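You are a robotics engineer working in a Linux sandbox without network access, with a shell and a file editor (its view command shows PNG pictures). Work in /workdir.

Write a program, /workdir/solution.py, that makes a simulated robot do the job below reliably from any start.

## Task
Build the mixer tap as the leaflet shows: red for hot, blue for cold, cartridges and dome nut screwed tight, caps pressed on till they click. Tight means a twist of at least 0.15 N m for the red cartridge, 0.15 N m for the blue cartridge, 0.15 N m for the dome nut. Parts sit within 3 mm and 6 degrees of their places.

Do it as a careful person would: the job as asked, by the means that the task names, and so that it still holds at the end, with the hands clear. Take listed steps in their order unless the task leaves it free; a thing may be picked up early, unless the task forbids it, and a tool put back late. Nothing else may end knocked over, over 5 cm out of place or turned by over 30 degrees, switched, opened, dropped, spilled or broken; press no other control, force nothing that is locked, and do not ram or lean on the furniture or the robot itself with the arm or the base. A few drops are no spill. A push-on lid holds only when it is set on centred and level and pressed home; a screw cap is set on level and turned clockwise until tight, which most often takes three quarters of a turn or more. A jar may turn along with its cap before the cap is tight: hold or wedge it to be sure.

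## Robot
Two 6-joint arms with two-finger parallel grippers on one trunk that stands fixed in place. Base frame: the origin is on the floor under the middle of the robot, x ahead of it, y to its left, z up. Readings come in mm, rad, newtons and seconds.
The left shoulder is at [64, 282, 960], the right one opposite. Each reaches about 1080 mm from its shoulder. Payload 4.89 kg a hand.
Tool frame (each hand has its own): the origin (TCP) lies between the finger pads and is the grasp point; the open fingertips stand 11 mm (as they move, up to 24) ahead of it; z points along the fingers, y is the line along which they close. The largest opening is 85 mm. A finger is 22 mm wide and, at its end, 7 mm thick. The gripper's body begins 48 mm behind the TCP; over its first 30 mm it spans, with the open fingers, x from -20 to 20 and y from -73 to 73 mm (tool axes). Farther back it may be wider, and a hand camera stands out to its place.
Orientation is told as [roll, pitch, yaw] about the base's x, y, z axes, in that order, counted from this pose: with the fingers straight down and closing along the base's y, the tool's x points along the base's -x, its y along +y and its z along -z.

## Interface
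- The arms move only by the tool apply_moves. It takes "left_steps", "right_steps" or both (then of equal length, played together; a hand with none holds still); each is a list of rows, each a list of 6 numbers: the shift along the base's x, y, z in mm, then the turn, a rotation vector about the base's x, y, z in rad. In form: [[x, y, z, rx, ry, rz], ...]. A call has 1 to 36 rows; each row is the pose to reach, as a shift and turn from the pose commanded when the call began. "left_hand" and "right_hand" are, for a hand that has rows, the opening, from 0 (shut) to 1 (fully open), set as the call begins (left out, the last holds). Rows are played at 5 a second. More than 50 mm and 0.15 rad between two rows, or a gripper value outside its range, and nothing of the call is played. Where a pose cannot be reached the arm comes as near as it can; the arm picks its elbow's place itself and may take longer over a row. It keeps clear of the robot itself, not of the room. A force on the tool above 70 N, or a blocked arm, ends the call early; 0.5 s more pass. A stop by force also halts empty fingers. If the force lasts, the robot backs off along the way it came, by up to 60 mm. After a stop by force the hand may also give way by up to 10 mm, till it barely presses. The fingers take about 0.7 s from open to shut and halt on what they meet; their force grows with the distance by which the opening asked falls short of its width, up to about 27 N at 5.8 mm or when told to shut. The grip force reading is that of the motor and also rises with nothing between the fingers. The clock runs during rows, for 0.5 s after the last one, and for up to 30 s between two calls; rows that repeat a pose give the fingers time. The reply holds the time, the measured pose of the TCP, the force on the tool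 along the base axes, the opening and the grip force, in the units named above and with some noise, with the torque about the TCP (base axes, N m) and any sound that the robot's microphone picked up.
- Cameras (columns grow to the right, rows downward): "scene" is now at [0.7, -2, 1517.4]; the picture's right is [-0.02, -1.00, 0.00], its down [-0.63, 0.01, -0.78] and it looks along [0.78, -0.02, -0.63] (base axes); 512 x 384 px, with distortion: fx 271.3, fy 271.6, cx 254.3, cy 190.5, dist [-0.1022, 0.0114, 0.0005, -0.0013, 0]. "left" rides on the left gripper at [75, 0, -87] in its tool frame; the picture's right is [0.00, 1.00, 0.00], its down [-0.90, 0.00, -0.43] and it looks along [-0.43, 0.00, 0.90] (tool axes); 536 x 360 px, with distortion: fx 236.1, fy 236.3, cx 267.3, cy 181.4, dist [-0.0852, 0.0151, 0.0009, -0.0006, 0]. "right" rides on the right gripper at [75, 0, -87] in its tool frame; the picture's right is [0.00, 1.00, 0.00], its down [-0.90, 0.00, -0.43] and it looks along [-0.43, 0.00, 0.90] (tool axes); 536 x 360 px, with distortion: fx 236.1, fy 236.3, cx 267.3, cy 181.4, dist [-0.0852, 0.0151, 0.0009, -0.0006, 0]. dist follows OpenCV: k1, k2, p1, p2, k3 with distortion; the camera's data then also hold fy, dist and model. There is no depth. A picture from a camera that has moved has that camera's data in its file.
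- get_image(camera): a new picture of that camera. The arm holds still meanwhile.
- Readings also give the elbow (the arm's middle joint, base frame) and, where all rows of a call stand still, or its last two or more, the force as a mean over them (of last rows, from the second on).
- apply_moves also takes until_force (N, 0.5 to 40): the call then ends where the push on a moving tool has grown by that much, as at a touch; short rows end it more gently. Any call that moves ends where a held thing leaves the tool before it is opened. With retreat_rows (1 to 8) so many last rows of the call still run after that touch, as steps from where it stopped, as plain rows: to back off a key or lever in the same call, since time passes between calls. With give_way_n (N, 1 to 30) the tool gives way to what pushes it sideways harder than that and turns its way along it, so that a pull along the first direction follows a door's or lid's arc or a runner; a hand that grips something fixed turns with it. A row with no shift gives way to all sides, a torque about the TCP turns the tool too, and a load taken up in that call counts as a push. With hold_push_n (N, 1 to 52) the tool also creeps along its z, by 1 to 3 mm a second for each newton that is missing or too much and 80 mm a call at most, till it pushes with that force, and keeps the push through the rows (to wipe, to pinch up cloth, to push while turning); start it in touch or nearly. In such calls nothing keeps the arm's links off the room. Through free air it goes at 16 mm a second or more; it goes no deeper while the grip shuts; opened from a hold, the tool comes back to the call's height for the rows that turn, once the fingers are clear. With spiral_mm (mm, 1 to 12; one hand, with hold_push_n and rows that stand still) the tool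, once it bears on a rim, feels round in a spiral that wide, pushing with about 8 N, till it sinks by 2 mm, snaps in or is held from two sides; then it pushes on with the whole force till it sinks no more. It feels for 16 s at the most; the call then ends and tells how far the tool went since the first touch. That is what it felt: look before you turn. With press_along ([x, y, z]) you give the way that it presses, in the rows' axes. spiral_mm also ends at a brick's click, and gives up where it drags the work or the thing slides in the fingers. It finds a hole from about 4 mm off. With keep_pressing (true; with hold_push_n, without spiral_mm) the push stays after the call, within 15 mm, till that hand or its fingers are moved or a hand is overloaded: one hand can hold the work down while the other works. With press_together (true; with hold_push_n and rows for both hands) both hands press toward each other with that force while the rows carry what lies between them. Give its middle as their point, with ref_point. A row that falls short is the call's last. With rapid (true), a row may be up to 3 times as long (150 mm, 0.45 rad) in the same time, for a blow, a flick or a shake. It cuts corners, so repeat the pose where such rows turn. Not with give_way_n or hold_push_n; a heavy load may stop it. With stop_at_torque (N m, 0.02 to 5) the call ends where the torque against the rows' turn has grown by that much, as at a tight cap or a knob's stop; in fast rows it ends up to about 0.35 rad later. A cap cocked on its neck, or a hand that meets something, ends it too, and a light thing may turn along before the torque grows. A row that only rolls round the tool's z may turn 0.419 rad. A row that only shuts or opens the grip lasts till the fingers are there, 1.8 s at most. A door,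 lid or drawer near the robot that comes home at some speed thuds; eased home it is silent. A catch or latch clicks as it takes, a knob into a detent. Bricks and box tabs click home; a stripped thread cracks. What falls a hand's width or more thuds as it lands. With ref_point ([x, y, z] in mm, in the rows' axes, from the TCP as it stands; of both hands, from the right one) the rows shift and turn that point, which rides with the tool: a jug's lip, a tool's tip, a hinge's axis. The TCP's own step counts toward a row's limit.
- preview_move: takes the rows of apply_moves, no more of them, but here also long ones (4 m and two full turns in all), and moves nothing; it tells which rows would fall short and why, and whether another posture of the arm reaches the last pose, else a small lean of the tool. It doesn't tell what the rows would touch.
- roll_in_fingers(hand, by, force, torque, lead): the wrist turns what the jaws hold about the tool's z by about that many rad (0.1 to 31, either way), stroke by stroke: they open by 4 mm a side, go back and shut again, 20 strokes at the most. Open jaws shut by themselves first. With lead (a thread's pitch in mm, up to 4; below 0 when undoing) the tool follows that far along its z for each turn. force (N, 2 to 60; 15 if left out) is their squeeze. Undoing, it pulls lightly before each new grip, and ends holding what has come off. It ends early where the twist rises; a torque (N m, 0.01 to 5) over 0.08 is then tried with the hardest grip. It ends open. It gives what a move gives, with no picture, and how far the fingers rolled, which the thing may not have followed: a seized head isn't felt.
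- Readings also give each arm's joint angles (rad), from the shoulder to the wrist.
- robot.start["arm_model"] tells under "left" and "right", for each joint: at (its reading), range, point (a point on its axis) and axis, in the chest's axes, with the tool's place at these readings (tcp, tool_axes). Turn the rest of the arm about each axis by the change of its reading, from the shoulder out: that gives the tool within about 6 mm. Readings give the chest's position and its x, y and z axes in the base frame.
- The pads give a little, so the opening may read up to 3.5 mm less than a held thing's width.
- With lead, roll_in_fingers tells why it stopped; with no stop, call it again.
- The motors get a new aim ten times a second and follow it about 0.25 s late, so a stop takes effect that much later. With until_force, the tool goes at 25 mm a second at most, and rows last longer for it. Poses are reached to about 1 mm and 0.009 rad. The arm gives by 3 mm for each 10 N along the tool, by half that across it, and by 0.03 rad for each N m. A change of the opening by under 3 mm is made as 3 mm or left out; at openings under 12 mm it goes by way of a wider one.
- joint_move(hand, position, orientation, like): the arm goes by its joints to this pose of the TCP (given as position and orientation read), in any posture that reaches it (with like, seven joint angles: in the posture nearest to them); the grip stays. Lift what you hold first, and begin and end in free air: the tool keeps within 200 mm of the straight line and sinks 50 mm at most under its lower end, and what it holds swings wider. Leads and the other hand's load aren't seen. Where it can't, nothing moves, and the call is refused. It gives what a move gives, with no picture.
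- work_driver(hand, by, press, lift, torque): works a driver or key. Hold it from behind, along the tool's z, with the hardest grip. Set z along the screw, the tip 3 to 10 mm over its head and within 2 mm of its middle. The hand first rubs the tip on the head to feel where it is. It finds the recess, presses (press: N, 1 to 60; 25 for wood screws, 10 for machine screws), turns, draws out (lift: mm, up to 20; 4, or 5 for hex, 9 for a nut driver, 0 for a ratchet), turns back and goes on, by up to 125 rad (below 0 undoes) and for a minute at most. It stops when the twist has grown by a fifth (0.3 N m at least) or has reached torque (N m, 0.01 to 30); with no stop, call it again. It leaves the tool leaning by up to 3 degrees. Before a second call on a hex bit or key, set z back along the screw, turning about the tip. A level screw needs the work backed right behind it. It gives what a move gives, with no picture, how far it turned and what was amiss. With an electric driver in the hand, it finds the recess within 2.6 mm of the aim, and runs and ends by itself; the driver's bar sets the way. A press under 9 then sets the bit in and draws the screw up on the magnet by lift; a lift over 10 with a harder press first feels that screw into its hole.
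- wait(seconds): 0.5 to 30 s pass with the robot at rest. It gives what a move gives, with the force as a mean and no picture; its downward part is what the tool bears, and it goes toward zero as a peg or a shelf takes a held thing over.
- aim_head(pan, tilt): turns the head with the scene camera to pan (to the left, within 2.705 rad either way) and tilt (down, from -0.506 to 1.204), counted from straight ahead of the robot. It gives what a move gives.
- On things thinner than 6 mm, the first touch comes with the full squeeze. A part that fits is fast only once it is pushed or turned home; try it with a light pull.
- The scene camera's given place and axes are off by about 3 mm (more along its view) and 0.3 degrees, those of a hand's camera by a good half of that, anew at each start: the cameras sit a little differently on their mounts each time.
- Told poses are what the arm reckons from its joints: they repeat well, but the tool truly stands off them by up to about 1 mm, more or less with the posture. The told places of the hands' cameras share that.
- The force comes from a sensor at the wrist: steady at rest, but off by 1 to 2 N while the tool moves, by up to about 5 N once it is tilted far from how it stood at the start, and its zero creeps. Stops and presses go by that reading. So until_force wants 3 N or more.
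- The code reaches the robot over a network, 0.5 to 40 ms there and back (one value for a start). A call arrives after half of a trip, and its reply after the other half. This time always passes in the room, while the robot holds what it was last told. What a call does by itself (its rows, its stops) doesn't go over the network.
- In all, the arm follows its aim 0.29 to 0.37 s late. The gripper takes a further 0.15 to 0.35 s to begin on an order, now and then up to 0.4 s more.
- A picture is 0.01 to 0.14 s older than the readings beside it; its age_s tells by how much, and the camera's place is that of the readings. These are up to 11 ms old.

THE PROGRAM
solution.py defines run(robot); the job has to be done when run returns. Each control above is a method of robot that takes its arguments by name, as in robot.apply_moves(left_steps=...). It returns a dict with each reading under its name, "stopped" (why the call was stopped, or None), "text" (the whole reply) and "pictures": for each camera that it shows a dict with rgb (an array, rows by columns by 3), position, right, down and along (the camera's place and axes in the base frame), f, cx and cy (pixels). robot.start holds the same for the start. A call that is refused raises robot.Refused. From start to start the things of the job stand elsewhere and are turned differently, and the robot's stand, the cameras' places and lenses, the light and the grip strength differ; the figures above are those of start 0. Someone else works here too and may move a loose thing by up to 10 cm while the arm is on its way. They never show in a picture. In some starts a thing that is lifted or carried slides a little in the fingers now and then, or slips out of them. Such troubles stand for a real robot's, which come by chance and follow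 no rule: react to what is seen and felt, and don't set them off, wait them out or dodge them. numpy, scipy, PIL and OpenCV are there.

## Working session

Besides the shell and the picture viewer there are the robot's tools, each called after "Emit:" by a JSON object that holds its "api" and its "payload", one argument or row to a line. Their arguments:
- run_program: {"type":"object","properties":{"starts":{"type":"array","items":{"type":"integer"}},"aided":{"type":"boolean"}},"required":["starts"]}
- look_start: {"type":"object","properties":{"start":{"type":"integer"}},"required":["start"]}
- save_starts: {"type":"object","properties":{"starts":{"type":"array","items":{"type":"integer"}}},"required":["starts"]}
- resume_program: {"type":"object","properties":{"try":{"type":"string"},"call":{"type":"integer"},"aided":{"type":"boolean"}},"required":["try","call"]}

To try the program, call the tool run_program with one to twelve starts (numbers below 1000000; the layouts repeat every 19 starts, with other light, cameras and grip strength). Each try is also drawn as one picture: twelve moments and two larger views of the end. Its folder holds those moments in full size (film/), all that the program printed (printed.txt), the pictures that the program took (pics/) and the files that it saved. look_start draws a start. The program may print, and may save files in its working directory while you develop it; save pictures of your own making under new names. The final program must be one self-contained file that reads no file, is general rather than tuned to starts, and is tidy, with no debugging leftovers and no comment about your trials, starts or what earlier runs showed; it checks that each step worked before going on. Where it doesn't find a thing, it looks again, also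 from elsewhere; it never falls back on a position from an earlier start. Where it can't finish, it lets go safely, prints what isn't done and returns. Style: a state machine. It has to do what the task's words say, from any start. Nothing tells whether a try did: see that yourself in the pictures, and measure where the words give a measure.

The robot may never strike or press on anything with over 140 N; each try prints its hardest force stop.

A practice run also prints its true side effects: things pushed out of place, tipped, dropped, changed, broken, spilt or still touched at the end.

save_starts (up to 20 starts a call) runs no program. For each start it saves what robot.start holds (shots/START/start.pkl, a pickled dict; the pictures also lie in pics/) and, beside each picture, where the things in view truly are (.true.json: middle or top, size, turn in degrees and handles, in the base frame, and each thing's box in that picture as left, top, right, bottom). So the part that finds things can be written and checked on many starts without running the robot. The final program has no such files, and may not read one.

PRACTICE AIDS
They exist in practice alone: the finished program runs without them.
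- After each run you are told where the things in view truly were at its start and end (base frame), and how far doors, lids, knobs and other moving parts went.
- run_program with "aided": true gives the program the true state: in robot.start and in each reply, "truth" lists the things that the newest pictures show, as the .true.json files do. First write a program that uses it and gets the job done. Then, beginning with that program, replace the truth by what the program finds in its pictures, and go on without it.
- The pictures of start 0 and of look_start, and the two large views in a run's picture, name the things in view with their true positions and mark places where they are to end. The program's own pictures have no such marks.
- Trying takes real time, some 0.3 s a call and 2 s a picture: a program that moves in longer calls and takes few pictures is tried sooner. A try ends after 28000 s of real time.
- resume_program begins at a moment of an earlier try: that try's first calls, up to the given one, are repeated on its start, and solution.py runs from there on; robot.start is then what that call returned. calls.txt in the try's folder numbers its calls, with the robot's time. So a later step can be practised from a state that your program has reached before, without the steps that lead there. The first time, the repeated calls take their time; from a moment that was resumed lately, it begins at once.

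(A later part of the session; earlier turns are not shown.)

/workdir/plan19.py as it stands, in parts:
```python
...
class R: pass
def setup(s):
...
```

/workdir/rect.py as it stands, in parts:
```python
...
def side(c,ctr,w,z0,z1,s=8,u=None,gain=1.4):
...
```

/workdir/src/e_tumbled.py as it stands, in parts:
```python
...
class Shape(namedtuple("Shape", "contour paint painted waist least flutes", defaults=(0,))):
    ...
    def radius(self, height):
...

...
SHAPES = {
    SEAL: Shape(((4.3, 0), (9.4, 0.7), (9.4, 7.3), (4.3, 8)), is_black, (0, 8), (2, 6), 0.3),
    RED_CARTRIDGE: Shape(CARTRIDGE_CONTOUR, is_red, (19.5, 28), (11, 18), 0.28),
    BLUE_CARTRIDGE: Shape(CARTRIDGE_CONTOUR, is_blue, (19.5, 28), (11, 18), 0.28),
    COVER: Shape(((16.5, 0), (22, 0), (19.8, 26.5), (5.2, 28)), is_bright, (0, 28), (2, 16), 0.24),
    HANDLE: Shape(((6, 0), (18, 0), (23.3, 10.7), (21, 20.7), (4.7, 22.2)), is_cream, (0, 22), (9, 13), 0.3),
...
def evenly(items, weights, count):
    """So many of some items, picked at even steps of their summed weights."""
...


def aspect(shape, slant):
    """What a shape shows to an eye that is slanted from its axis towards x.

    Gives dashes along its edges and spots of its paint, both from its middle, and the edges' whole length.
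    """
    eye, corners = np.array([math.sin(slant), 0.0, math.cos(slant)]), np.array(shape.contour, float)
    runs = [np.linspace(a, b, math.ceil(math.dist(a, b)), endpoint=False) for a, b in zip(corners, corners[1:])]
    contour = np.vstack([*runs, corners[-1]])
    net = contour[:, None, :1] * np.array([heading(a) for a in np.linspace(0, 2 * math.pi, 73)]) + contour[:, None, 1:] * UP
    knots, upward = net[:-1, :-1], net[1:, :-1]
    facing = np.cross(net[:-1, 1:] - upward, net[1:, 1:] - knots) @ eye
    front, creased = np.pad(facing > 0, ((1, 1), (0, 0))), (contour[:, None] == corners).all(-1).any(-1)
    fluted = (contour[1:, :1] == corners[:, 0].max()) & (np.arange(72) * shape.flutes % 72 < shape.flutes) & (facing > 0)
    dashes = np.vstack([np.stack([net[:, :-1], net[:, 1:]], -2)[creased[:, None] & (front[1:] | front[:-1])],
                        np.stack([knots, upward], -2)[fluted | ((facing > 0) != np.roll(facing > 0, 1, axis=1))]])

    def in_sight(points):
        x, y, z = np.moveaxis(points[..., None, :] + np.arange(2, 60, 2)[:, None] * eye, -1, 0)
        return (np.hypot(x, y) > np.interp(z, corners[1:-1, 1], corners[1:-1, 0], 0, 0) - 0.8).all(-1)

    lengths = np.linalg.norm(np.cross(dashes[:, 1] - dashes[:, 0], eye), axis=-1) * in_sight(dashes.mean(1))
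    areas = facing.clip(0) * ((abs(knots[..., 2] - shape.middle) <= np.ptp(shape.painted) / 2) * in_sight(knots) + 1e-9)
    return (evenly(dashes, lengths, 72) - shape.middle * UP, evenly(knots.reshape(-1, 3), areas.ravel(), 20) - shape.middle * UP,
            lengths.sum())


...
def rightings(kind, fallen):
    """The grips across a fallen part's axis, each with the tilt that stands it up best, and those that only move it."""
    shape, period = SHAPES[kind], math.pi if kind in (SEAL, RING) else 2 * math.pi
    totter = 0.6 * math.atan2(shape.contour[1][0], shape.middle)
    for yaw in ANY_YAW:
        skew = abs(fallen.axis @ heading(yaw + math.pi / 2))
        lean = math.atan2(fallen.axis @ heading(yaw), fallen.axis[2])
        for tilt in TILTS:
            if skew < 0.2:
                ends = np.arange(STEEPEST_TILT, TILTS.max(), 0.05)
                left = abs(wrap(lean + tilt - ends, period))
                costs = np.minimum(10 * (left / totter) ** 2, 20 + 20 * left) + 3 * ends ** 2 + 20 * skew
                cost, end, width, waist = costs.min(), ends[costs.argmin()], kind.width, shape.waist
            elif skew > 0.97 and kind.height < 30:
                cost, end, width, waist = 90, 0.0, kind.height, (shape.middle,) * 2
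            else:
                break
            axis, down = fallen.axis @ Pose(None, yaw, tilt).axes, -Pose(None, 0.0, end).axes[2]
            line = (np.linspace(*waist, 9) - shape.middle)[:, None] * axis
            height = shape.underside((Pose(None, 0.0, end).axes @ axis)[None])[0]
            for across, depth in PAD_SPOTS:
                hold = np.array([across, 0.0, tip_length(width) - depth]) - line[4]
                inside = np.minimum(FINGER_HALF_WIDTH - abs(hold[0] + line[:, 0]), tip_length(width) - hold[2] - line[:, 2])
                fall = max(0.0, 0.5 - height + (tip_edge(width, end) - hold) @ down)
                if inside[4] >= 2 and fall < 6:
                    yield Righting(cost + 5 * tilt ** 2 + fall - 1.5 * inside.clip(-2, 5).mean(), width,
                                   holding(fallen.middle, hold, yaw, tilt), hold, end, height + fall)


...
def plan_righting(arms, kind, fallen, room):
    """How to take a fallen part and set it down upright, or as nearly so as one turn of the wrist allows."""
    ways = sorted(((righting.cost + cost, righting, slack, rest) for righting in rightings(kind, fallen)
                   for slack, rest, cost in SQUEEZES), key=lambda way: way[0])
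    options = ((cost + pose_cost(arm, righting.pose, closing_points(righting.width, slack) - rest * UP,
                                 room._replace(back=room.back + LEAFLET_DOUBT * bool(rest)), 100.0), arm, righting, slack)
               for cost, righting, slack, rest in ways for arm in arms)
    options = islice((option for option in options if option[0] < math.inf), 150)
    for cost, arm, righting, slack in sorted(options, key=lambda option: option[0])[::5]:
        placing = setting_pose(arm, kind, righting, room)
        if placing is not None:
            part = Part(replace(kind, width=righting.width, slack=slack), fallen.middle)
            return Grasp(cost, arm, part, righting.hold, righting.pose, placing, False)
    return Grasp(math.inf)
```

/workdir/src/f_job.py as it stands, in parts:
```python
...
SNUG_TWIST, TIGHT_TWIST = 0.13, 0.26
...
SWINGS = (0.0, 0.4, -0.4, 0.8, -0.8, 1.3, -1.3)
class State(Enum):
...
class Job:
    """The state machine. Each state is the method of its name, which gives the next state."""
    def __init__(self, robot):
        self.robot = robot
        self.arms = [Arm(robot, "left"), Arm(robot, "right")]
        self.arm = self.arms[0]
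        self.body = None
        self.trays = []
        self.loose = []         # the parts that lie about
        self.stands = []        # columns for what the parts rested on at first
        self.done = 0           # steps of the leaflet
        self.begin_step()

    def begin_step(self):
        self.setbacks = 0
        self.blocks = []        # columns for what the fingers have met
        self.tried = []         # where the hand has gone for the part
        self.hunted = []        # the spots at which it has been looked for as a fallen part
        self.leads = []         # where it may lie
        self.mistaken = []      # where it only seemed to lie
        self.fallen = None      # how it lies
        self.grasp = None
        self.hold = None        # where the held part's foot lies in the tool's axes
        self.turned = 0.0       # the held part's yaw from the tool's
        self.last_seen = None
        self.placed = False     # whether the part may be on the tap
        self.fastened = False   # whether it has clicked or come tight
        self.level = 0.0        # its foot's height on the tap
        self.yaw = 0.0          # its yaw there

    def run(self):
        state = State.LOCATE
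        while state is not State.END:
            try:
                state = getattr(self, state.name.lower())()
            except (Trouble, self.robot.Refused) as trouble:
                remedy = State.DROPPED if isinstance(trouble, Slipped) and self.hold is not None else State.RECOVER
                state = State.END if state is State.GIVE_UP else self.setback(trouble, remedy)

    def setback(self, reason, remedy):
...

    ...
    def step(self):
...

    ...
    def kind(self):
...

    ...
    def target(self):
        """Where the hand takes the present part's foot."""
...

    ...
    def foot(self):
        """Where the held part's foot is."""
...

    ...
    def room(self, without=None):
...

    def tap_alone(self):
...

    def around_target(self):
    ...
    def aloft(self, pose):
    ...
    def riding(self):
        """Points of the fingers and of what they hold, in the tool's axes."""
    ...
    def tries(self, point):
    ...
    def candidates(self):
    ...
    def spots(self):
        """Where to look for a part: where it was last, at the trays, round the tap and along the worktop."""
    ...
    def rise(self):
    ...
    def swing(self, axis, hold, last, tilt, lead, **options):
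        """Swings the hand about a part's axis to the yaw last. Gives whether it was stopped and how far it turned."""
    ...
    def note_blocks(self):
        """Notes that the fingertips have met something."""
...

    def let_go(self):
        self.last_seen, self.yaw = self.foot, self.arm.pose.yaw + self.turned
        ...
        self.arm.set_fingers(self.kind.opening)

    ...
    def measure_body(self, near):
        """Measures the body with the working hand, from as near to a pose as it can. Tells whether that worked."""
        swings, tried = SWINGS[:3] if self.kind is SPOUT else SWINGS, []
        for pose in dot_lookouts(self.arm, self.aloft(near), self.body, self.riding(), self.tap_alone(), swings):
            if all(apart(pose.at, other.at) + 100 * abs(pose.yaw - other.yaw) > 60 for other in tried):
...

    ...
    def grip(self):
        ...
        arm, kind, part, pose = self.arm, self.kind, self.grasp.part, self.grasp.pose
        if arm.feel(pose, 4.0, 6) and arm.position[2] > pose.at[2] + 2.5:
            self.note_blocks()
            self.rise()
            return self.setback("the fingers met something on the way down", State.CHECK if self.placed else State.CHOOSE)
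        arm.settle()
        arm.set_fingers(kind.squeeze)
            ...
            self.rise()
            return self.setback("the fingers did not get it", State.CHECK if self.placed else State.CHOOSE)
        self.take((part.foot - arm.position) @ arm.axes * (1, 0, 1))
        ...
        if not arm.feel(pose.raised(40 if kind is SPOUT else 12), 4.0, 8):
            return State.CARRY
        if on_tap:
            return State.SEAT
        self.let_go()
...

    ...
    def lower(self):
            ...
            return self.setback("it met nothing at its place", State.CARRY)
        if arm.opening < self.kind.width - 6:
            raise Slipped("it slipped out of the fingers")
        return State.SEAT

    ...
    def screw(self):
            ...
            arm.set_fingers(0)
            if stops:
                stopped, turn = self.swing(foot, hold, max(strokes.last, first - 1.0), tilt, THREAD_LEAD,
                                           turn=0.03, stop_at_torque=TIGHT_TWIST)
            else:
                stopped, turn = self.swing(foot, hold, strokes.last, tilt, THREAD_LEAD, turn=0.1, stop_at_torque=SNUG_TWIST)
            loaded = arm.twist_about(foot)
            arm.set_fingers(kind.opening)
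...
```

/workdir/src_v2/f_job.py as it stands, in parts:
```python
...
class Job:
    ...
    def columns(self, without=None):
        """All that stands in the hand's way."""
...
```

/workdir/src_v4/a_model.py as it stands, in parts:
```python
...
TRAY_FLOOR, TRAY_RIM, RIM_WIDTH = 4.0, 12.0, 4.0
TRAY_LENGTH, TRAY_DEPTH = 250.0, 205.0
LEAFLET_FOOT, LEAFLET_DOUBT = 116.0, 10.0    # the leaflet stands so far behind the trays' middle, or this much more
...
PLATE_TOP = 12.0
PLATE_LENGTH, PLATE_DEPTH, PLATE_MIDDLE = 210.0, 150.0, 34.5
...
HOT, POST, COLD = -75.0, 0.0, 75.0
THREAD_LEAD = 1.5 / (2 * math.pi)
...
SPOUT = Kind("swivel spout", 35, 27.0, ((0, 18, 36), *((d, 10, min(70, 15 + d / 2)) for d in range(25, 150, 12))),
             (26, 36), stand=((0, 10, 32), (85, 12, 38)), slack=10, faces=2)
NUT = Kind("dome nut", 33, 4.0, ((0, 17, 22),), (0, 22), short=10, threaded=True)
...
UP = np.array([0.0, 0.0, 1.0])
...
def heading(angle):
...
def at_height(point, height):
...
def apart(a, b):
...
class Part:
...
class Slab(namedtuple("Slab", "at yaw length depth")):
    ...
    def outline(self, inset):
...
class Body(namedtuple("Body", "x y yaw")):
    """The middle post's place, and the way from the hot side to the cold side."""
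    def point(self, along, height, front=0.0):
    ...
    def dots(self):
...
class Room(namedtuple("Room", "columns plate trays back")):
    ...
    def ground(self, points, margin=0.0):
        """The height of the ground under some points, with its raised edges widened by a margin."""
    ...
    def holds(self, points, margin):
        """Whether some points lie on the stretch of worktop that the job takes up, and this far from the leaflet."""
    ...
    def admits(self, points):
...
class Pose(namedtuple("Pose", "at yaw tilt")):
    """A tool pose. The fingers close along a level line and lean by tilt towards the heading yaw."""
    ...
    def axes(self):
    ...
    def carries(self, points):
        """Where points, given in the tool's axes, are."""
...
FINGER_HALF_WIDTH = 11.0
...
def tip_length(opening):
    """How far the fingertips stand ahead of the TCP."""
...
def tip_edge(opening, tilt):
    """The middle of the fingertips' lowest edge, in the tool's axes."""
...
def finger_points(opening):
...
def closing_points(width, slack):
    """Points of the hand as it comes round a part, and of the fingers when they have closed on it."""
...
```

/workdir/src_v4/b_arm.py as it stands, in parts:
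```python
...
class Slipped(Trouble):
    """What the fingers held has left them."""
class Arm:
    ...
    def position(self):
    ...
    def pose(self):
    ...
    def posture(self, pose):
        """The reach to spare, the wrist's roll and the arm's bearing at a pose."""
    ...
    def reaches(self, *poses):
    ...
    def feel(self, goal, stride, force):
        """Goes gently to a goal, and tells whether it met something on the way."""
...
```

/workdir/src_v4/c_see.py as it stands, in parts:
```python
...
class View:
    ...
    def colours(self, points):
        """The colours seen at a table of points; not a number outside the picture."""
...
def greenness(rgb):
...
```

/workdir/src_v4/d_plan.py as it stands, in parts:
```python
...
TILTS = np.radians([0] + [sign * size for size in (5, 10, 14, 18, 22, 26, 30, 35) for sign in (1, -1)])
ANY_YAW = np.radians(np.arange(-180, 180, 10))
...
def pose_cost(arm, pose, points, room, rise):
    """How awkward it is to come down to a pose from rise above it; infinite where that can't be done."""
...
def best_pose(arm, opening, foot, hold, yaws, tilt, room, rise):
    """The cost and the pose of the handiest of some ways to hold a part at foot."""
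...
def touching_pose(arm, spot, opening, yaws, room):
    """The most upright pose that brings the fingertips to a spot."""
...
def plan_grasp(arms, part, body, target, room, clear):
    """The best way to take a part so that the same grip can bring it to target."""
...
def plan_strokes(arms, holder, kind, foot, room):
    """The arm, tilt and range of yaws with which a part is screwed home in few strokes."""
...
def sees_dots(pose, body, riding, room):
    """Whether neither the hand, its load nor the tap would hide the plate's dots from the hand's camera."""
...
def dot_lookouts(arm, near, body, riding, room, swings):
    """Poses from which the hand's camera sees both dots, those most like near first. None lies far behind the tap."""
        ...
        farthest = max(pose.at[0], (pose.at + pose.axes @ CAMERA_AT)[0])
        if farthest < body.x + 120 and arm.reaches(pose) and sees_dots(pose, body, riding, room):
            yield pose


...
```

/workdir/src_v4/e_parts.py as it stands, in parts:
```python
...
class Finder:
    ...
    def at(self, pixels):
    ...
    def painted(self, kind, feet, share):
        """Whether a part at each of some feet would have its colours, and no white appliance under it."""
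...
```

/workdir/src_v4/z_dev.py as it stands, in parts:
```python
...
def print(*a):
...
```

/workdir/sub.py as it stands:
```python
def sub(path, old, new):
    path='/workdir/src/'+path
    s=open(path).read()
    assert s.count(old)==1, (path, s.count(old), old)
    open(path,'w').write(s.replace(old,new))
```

```bash
cd /workdir && export OMP_NUM_THREADS=1 OPENBLAS_NUM_THREADS=1 && python - <<'E'
from sub import sub
sub('f_job.py','''    def let_go(self):''','''    def check_hold(self):
        if self.arm.opening < self.kind.width - 6:
            raise Slipped("it slipped out of the fingers")

    def let_go(self):''')
sub('f_job.py','''        if arm.opening < self.kind.width - 6:
            raise Slipped("it slipped out of the fingers")
        return State.SEAT''','''        self.check_hold()
        return State.SEAT''')
sub('f_job.py','''            return State.CARRY
        if on_tap:''','''            return State.CARRY
        self.check_hold()
        if on_tap:''')
E
cat > plan_any.py <<'E'
import sys; ARGS=sys.argv[1:]; sys.argv=sys.argv[:1]
from plan19 import *
BASE=setup(12)
def make(seed):
    rnd=np.random.default_rng(seed); r=R(); r.start=BASE.robot.start; job=Job(r)
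    x0=rnd.choice([640,690,740,790,790]); y0=rnd.choice([-220,-170,-120,-70,-20,30,80,130]); yaw=rnd.choice([-90,0,180,90])+rnd.uniform(-7,7)
    c=np.array([x0+rnd.uniform(-36,30),y0+rnd.uniform(-30,30),0]); a=math.radians(yaw)
    job.body=Body(*(c+PLATE_MIDDLE*heading(a+math.pi/2))[:2],a)
    sh={1:np.array([x0-740+rnd.uniform(-13,0),y0+70+rnd.uniform(-15,15),0]),-1:np.array([x0-740+rnd.uniform(-13,0),y0+70+rnd.uniform(-30,15),0])}
    job.loose=[Part(p.kind,p.foot+sh[1 if p.foot[1]>-70 else -1],p.yaw) for p in BASE.loose]
    job.trays=[t._replace(at=t.at+sh[1 if t.at[1]>-70 else -1]) for t in BASE.trays]
    job.stands=[c for p in job.loose for c in p.columns(p.kind.stand)]
    return job,f"{seed:3} x{x0} y{y0} body {c[:2].round()} {yaw:.0f}"
def one(seed):
    job,head=make(seed); out=[]
    for arm in job.arms:
        middle=at_height(job.body.dots().mean(0),165); bearing=arm.posture(Pose(middle,0.,0.))[2]
        n=sum(next(dot_lookouts(arm,Pose(middle+40*heading(y),y,0.),job.body,finger_points(0),job.tap_alone(),SWINGS[:3]),None) is not None for y in bearing+np.array([-2.5,-1.25,0,1.25,2.5]))
        if n<4: out.append(f'cal{arm.side[0]}{n}')
        try: touching_pose(arm,job.body.point(POST,PLATE_TOP,80),0,ANY_YAW,job.room())
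        except Trouble: out.append(f'caltouch{arm.side[0]}')
    for i in range(14):
        job.done=i; job.hold=None
        g=min((plan_grasp(job.arms,p,job.body,job.target,job.room(p),job.clear) for p in job.candidates()),key=lambda g:g.cost)
        job.loose.remove(g.part)
        if g.arm is None: out.append(f'{i}:GRASP'); continue
        job.arm=arm=g.arm; job.grasp=g; sw=SWINGS[:3] if job.kind is SPOUT else SWINGS
        if next(dot_lookouts(arm,job.aloft(g.placing),job.body,finger_points(20),job.tap_alone(),sw),None) is None: out.append(f'{i}:sight')
        job.hold=g.hold; job.turned=g.part.yaw-g.pose.yaw; arm.reading=dict(arm.reading); arm.reading[arm.side+'_grip_width']=job.kind.width
        if next(dot_lookouts(arm,job.aloft(g.placing),job.body,job.riding(),job.tap_alone(),sw),None) is None: out.append(f'{i}:carrysight')
        job.hold=None; job.placed=True
        if job.kind.threaded:
            st=plan_strokes(job.arms,g.arm,job.kind,job.target,job.around_target()); arm=st.arm or arm
            if st.arm is None: out.append(f'{i}:STROKES')
            elif st.first-st.last<1.6: out.append(f'{i}:short{st.first-st.last:.1f}')
        try: touching_pose(arm,job.body.point(job.step.place,job.step.seat+job.kind.gauge[1]),job.kind.gauge[0],ANY_YAW,job.around_target())
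        except Trouble: out.append(f'{i}:TOUCH')
        job.placed=False
    return head+' '+' '.join(out)
if __name__=='__main__':
    with Pool(2) as P: O=P.map(one,range(int(ARGS[0]),int(ARGS[1])),1)
    bad=[o for o in O if not o.endswith(' ')]; print(len(bad),'of',len(O)); print('\n'.join(sorted(bad,key=lambda o:o[4:])))
E
time python plan_any.py 0 120
```

```text
40 of 120
 49 x640 y-120 body [ 645. -111.] 88 11:carrysight
 35 x640 y-120 body [ 666. -144.] 96 11:carrysight
 11 x640 y-170 body [ 606. -191.] 91 11:carrysight
 94 x640 y-170 body [ 607. -180.] 93 11:carrysight
 30 x640 y-170 body [ 643. -153.] 84 11:carrysight
112 x640 y-220 body [ 605. -245.] 94 11:carrysight
 79 x640 y130 body [606. 105.] 96 11:carrysight
 57 x640 y30 body [626.  24.] 95 11:carrysight
114 x640 y30 body [650.  36.] 89 11:carrysight
107 x640 y30 body [652.  29.] 90 11:carrysight
108 x640 y80 body [627.  64.] 85 11:carrysight
 24 x690 y-120 body [ 687. -116.] 91 11:carrysight
113 x690 y-220 body [ 694. -222.] 85 11:carrysight
 51 x690 y130 body [669. 147.] 87 11:carrysight
105 x690 y30 body [687.  24.] 84 11:carrysight
 61 x740 y-120 body [ 751. -124.] 92 11:carrysight
 25 x740 y-170 body [ 728. -200.] 86 11:carrysight
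 88 x740 y-170 body [ 749. -160.] 93 11:carrysight
 92 x740 y-20 body [726. -48.] 88 11:carrysight
 16 x740 y-20 body [727. -13.] 84 11:carrysight
 63 x740 y-20 body [737. -38.] 86 11:carrysight
  1 x740 y-20 body [767. -31.] 85 11:carrysight
119 x740 y130 body [713. 145.] 184 11:carrysight
 64 x740 y130 body [725. 152.] 84 11:carrysight
110 x740 y130 body [737. 114.] 183 11:carrysight
  9 x740 y80 body [755.  93.] 91 11:carrysight
 12 x790 y-120 body [ 766. -129.] 86 11:carrysight
 32 x790 y-170 body [ 775. -159.] 88 11:carrysight
 99 x790 y-20 body [818. -13.] 90 11:carrysight
 85 x790 y-220 body [ 786. -197.] 89 call2 11:carrysight
 44 x790 y-220 body [ 818. -240.] 89 call1 caltouchl 11:carrysight
 73 x790 y-70 body [819. -87.] 87 11:carrysight
  4 x790 y130 body [759. 136.] 97 11:carrysight 12:sight 12:carrysight 13:sight 13:carrysight
 10 x790 y130 body [764. 131.] 5 11:GRASP
 66 x790 y130 body [795. 128.] -6 11:GRASP
 41 x790 y130 body [809. 151.] 85 11:GRASP 13:sight 13:carrysight
 96 x790 y30 body [786.  32.] 91 11:carrysight
 72 x790 y80 body [762.  93.] 176 11:carrysight
 55 x790 y80 body [769.  80.] 176 11:carrysight
 13 x790 y80 body [771.  55.] 94 11:carrysight
real	2m12.488s
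user	4m21.759s
sys	0m0.143s
```

```bash
cd /workdir && export OMP_NUM_THREADS=1 OPENBLAS_NUM_THREADS=1 && python - <<'E'
from sub import sub
sub('d_plan.py','''        if farthest < body.x + 120 and arm.reaches(pose) and sees_dots(pose, body, riding, room):
            yield pose''','''        if (farthest < body.x + 120 and arm.reaches(pose) and sees_dots(pose, body, riding, room)
                and room.admits(pose.carries(riding) + (25, 0, 0))):
            yield pose''')
sub('f_job.py','''        swings, tried = SWINGS[:3] if self.kind is SPOUT else SWINGS, []
        for pose in dot_lookouts(self.arm, self.aloft(near), self.body, self.riding(), self.tap_alone(), swings):''','''        tried = []
        for pose in dot_lookouts(self.arm, self.aloft(near), self.body, self.riding(), self.tap_alone(), SWINGS):''')
E
sed -i 's/sw=SWINGS\[:3\] if job.kind is SPOUT else SWINGS/sw=SWINGS/' plan_any.py; time python plan_any.py 0 120
```

```text
6 of 120
 85 x790 y-220 body [ 786. -197.] 89 call2
 44 x790 y-220 body [ 818. -240.] 89 call1 caltouchl
  4 x790 y130 body [759. 136.] 97 12:sight 12:carrysight 13:sight 13:carrysight
 10 x790 y130 body [764. 131.] 5 11:GRASP
 66 x790 y130 body [795. 128.] -6 11:GRASP
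 41 x790 y130 body [809. 151.] 85 11:GRASP 13:sight 13:carrysight
real	2m17.555s
user	4m31.806s
sys	0m0.132s
```

```bash
cd /workdir && export OMP_NUM_THREADS=1 OPENBLAS_NUM_THREADS=1 && awk 'length>120{print FILENAME":"FNR": "$0}' src/[a-f]*.py
```

```text
src/a_model.py:131:         along, across = (self.length / 2 - inset) * heading(self.yaw), (self.depth / 2 - inset) * heading(self.yaw + math.pi / 2)
src/a_model.py:175:             heights = np.maximum(heights, np.select([inset > RIM_WIDTH + margin, inset > -margin], [TRAY_FLOOR, TRAY_RIM]))
src/a_model.py:188:         return ((points[..., 0] < self.back + LEAFLET_DOUBT - margin) & (points[..., 0] > self.back - LEAFLET_FOOT - TRAY_DEPTH / 2 - 25)
src/a_model.py:271:     """Where a part's foot, raised so far above the ground, lies in the tool's axes when it is gripped as it should be."""
src/c_see.py:22:     """A picture, with its camera's place corrected by mount (a shift in mm and a turn in mrad) and its colours by gains."""
src/c_see.py:180:             inner, outer = (np.clip(greenness(view.colours(turned.outline(inset) + shifts)), 0, 0.08) for inset in (step + 1, -step - 1))
src/c_see.py:182:             best = max(best, (scores.max(), turned._replace(at=tray.at + shifts[scores.argmax(), 0])), key=lambda pair: pair[0])
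src/d_plan.py:8: LOOKOUTS = ((0.7, 175), (0.7, 220), (0.5, 190), (0.25, 200), (0.5, 260), (0.25, 270), (0.0, 250))    # slant and distance
src/d_plan.py:43:         cost, pose = best_pose(arm, opening + 16, spot + UP, tip_edge(opening, tilt), yaws, tilt, room, max(120 - spot[2], 20))
src/d_plan.py:137:     """Poses all round a point from which the hand's camera sees it, each as near and as slanting as there is room for."""
src/e_tumbled.py:32:         return 1 / np.maximum(np.hypot(axes[:, 0], axes[:, 1]) / self.radius(self.middle), abs(axes[:, 2]) / self.middle)
src/e_tumbled.py:35: CARTRIDGE_CONTOUR = ((0, 0), (10, 0), (10, 10.5), (14, 10.5), (14, 19), (10.6, 19), (10.6, 28), (4, 28), (4, 65), (0, 65))
src/e_tumbled.py:72:     net = contour[:, None, :1] * np.array([heading(a) for a in np.linspace(0, 2 * math.pi, 73)]) + contour[:, None, 1:] * UP
src/e_tumbled.py:76:     fluted = (contour[1:, :1] == corners[:, 0].max()) & (np.arange(72) * shape.flutes % 72 < shape.flutes) & (facing > 0)
src/e_tumbled.py:86:     return (evenly(dashes, lengths, 72) - shape.middle * UP, evenly(knots.reshape(-1, 3), areas.ravel(), 20) - shape.middle * UP,
src/e_tumbled.py:112:         """How well the part matches in each of some poses, less a penalty for sinking in or for not reaching the ground."""
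src/e_tumbled.py:122:             scores.append(0.08 + (agreement - 0.08) * self.lengths[slants] / self.lengths.mean() + 0.25 * painted.mean(1))
src/e_tumbled.py:161:         resting = ((heights > skyline + min(self.radius, self.shape.middle) - 3) & self.room.holds(grid, 0.7 * self.radius)
src/e_tumbled.py:209:                 inside = np.minimum(FINGER_HALF_WIDTH - abs(hold[0] + line[:, 0]), tip_length(width) - hold[2] - line[:, 2])
src/e_tumbled.py:227:             cost, pose = best_pose(arm, kind.opening, spot + righting.height * UP, righting.hold, yaws, righting.end, room, 170.0)
src/e_tumbled.py:238:                                  room._replace(back=room.back + LEAFLET_DOUBT * bool(rest)), 100.0), arm, righting, slack)
src/f_job.py:162:         return [spot for spot in self.spots() if self.kind in SHAPES and all(apart(spot, old) > 40 for old in self.hunted)]
src/f_job.py:206:         tips = [arm.position + arm.axes @ (0, side * (arm.opening / 2 + 3), tip_length(arm.opening)) for side in (-1, 1)]
src/f_job.py:419:             return self.setback("the fingers met something on the way down", State.CHECK if self.placed else State.CHOOSE)
src/f_job.py:478:         if self.foot[2] > self.target[2] + max(min(4 + 2 * self.setbacks, 10), 0.4 * (self.step.mouth - self.target[2])):
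src/f_job.py:527:                 stopped, turn = self.swing(foot, hold, strokes.last, tilt, THREAD_LEAD, turn=0.1, stop_at_torque=SNUG_TWIST)
src/f_job.py:630:         free = abs(middle[2] - shape.middle - TRAY_FLOOR) < 3 and room.ground(foot[None], kind.width / 2)[0] == TRAY_FLOOR
```

```bash
cd /workdir && export OMP_NUM_THREADS=1 OPENBLAS_NUM_THREADS=1 && python - <<'E'
from sub import sub
A='a_model.py'
sub(A,'''        along, across = (self.length / 2 - inset) * heading(self.yaw), (self.depth / 2 - inset) * heading(self.yaw + math.pi / 2)
''','''        along = (self.length / 2 - inset) * heading(self.yaw)
        across = (self.depth / 2 - inset) * heading(self.yaw + math.pi / 2)
''')
sub(A,'''            heights = np.maximum(heights, np.select([inset > RIM_WIDTH + margin, inset > -margin], [TRAY_FLOOR, TRAY_RIM]))
''','''            levels = np.select([inset > RIM_WIDTH + margin, inset > -margin], [TRAY_FLOOR, TRAY_RIM])
            heights = np.maximum(heights, levels)
''')
sub(A,'''        return ((points[..., 0] < self.back + LEAFLET_DOUBT - margin) & (points[..., 0] > self.back - LEAFLET_FOOT - TRAY_DEPTH / 2 - 25)
''','''        front = self.back - LEAFLET_FOOT - TRAY_DEPTH / 2 - 25
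        return ((points[..., 0] > front) & (points[..., 0] < self.back + LEAFLET_DOUBT - margin)
''')
sub(A,'''"""Where a part's foot, raised so far above the ground, lies in the tool's axes when it is gripped as it should be."""''',
'''"""Where a part's foot, raised so far above the ground, lies in the tool's axes when it is well gripped."""''')
C='c_see.py'
sub(C,'''"""A picture, with its camera's place corrected by mount (a shift in mm and a turn in mrad) and its colours by gains."""''',
'''"""A picture, with its camera's place corrected by mount (a shift in mm, a turn in mrad), its colours by gains."""''')
sub(C,'''            inner, outer = (np.clip(greenness(view.colours(turned.outline(inset) + shifts)), 0, 0.08) for inset in (step + 1, -step - 1))
''','''            inner, outer = (np.clip(greenness(view.colours(turned.outline(inset) + shifts)), 0, 0.08)
                            for inset in (step + 1, -step - 1))
''')
sub(C,'''            best = max(best, (scores.max(), turned._replace(at=tray.at + shifts[scores.argmax(), 0])), key=lambda pair: pair[0])
''','''            if scores.max() > best[0]:
                best = scores.max(), turned._replace(at=tray.at + shifts[scores.argmax(), 0])
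''')
D='d_plan.py'
sub(D,'''LOOKOUTS = ((0.7, 175), (0.7, 220), (0.5, 190), (0.25, 200), (0.5, 260), (0.25, 270), (0.0, 250))    # slant and distance
''','''# The slants and distances from which the hand's camera takes a close look, best first.
LOOKOUTS = ((0.7, 175), (0.7, 220), (0.5, 190), (0.25, 200), (0.5, 260), (0.25, 270), (0.0, 250))
''')
sub(D,'''    for tilt in TILTS:
        cost, pose = best_pose(arm, opening + 16, spot + UP, tip_edge(opening, tilt), yaws, tilt, room, max(120 - spot[2], 20))
''','''    rise = max(120 - spot[2], 20)
    for tilt in TILTS:
        cost, pose = best_pose(arm, opening + 16, spot + UP, tip_edge(opening, tilt), yaws, tilt, room, rise)
''')
sub(D,'''"""Poses all round a point from which the hand's camera sees it, each as near and as slanting as there is room for."""''',
'''"""Poses all round a point from which the hand's camera sees it, as near and slanting as there is room for."""''')
T='e_tumbled.py'
sub(T,'''        return 1 / np.maximum(np.hypot(axes[:, 0], axes[:, 1]) / self.radius(self.middle), abs(axes[:, 2]) / self.middle)
''','''        x, y, z = axes.T
        return 1 / np.maximum(np.hypot(x, y) / self.radius(self.middle), abs(z) / self.middle)
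''')
sub(T,'''CARTRIDGE_CONTOUR = ((0, 0), (10, 0), (10, 10.5), (14, 10.5), (14, 19), (10.6, 19), (10.6, 28), (4, 28), (4, 65), (0, 65))
''','''CARTRIDGE_CONTOUR = ((0, 0), (10, 0), (10, 10.5), (14, 10.5), (14, 19), (10.6, 19), (10.6, 28),
                     (4, 28), (4, 65), (0, 65))
''')
sub(T,'''    net = contour[:, None, :1] * np.array([heading(a) for a in np.linspace(0, 2 * math.pi, 73)]) + contour[:, None, 1:] * UP
''','''    spokes = np.array([heading(a) for a in np.linspace(0, 2 * math.pi, 73)])
    net = contour[:, None, :1] * spokes + contour[:, None, 1:] * UP
''')
sub(T,'''    fluted = (contour[1:, :1] == corners[:, 0].max()) & (np.arange(72) * shape.flutes % 72 < shape.flutes) & (facing > 0)
''','''    fluted = (contour[1:, :1] == corners[:, 0].max()) & (np.arange(72) * shape.flutes % 72 < shape.flutes)
''')
sub(T,'''[fluted | ((facing > 0) != np.roll(facing > 0, 1, axis=1))]])''','''[(facing > 0) != (np.roll(facing > 0, 1, axis=1) & ~fluted)]])''')
sub(T,'''    return (evenly(dashes, lengths, 72) - shape.middle * UP, evenly(knots.reshape(-1, 3), areas.ravel(), 20) - shape.middle * UP,
            lengths.sum())
''','''    spots = evenly(knots.reshape(-1, 3), areas.ravel(), 20)
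    return evenly(dashes, lengths, 72) - shape.middle * UP, spots - shape.middle * UP, lengths.sum()
''')
sub(T,'''"""How well the part matches in each of some poses, less a penalty for sinking in or for not reaching the ground."""''',
'''"""How well the part matches in each of some poses, less a penalty for sinking in or for hovering."""''')
sub(T,'''            scores.append(0.08 + (agreement - 0.08) * self.lengths[slants] / self.lengths.mean() + 0.25 * painted.mean(1))
''','''            weight = self.lengths[slants] / self.lengths.mean()
            scores.append(0.08 + (agreement - 0.08) * weight + 0.25 * painted.mean(1))
''')
sub(T,'''        resting = ((heights > skyline + min(self.radius, self.shape.middle) - 3) & self.room.holds(grid, 0.7 * self.radius)
                   & (heights < ndimage.maximum_filter(skyline, int(self.radius / 2)) + 1.4 * self.radius + 8))
''','''        lowest = skyline + min(self.radius, self.shape.middle) - 3
        highest = ndimage.maximum_filter(skyline, int(self.radius / 2)) + 1.4 * self.radius + 8
        resting = (heights > lowest) & (heights < highest) & self.room.holds(grid, 0.7 * self.radius)
''')
sub(T,'''                inside = np.minimum(FINGER_HALF_WIDTH - abs(hold[0] + line[:, 0]), tip_length(width) - hold[2] - line[:, 2])
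''','''                x, _, z = (hold + line).T
                inside = np.minimum(FINGER_HALF_WIDTH - abs(x), tip_length(width) - z)
''')
sub(T,'''            cost, pose = best_pose(arm, kind.opening, spot + righting.height * UP, righting.hold, yaws, righting.end, room, 170.0)
''','''            middle = spot + righting.height * UP
            cost, pose = best_pose(arm, kind.opening, middle, righting.hold, yaws, righting.end, room, 170.0)
''')
sub(T,'''    options = ((cost + pose_cost(arm, righting.pose, closing_points(righting.width, slack) - rest * UP,
                                 room._replace(back=room.back + LEAFLET_DOUBT * bool(rest)), 100.0), arm, righting, slack)
''','''    roomier = room._replace(back=room.back + LEAFLET_DOUBT)
    options = ((cost + pose_cost(arm, righting.pose, closing_points(righting.width, slack) - rest * UP,
                                 roomier if rest else room, 100.0), arm, righting, slack)
''')
F='f_job.py'
sub(F,'''        return [spot for spot in self.spots() if self.kind in SHAPES and all(apart(spot, old) > 40 for old in self.hunted)]
''','''        return [spot for spot in self.spots()
                if self.kind in SHAPES and all(apart(spot, old) > 40 for old in self.hunted)]
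''')
sub(F,'''        arm = self.arm
        tips = [arm.position + arm.axes @ (0, side * (arm.opening / 2 + 3), tip_length(arm.opening)) for side in (-1, 1)]
        self.blocks += [(x, y, 1, z + 3) for x, y, z in tips]
''','''        opening = self.arm.opening
        tips = np.array([(0, side * (opening / 2 + 3), tip_length(opening)) for side in (-1, 1)])
        self.blocks += [(x, y, 1, z + 3) for x, y, z in self.arm.pose.carries(tips)]
''')
sub(F,'''        if arm.feel(pose, 4.0, 6) and arm.position[2] > pose.at[2] + 2.5:
            self.note_blocks()
            self.rise()
            return self.setback("the fingers met something on the way down", State.CHECK if self.placed else State.CHOOSE)
''','''        remedy = State.CHECK if self.placed else State.CHOOSE
        if arm.feel(pose, 4.0, 6) and arm.position[2] > pose.at[2] + 2.5:
            self.note_blocks()
            self.rise()
            return self.setback("the fingers met something on the way down", remedy)
''')
sub(F,'''"the fingers did not get it", State.CHECK if self.placed else State.CHOOSE)''','''"the fingers did not get it", remedy)''')
sub(F,'''        if self.foot[2] > self.target[2] + max(min(4 + 2 * self.setbacks, 10), 0.4 * (self.step.mouth - self.target[2])):
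''','''        leeway = max(min(4 + 2 * self.setbacks, 10), 0.4 * (self.step.mouth - self.target[2]))
        if self.foot[2] > self.target[2] + leeway:
''')
sub(F,'''            if stops:
                stopped, turn = self.swing(foot, hold, max(strokes.last, first - 1.0), tilt, THREAD_LEAD,
                                           turn=0.03, stop_at_torque=TIGHT_TWIST)
            else:
                stopped, turn = self.swing(foot, hold, strokes.last, tilt, THREAD_LEAD, turn=0.1, stop_at_torque=SNUG_TWIST)
''','''            last = max(strokes.last, first - 1.0) if stops else strokes.last
            pace, twist = (0.03, TIGHT_TWIST) if stops else (0.1, SNUG_TWIST)
            stopped, turn = self.swing(foot, hold, last, tilt, THREAD_LEAD, turn=pace, stop_at_torque=twist)
''')
sub(F,'''        free = abs(middle[2] - shape.middle - TRAY_FLOOR) < 3 and room.ground(foot[None], kind.width / 2)[0] == TRAY_FLOOR
        if upright and free and not self.tries(foot):''','''        in_tray = room.ground(foot[None], kind.width / 2)[0] == TRAY_FLOOR
        if upright and in_tray and abs(middle[2] - shape.middle - TRAY_FLOOR) < 3 and not self.tries(foot):''')
sub(F,'''            except (Trouble, self.robot.Refused) as trouble:''','''            except (Trouble, self.robot.Refused, ArithmeticError, ValueError) as trouble:''')
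E
awk 'length>120{print FILENAME":"FNR": "$0}' src/[a-f]*.py; cat > v1.py <<'E'
VAR=[('now',SHAPES[NUT])]
E
python t_nut.py v1.py; ./build.sh dev
```

```text
now 
  true 21 0.27(t0) 0.26(t0) 0.26(t0) 0.27(t0) 0.27(t0) 0.28(t0) 0.26(t0) 0.27(t0) 0.27(t0) 0.27(t0>10) 0.30(t17) 0.31(t27) 0.25(t63>115 e8) 0.25(t71>110 e8) 0.25(t90) 0.23(t90) 0.24(t90) 0.17(t133>93 e6) 0.28(t146) 0.33(t180) 0.28(t180) 
  false 32 0.27(n6 z18) 0.26(n6 z14) 0.26(n6 z14) 0.23(n4 z29) 0.22(n6 z46) 0.21(n4 z28) 0.21(n4 z26) 0.21(n6 z20) 0.20(n3 z31) 0.20(n2 z42) 0.20(n6 z39) 0.20(n6 z20)
```

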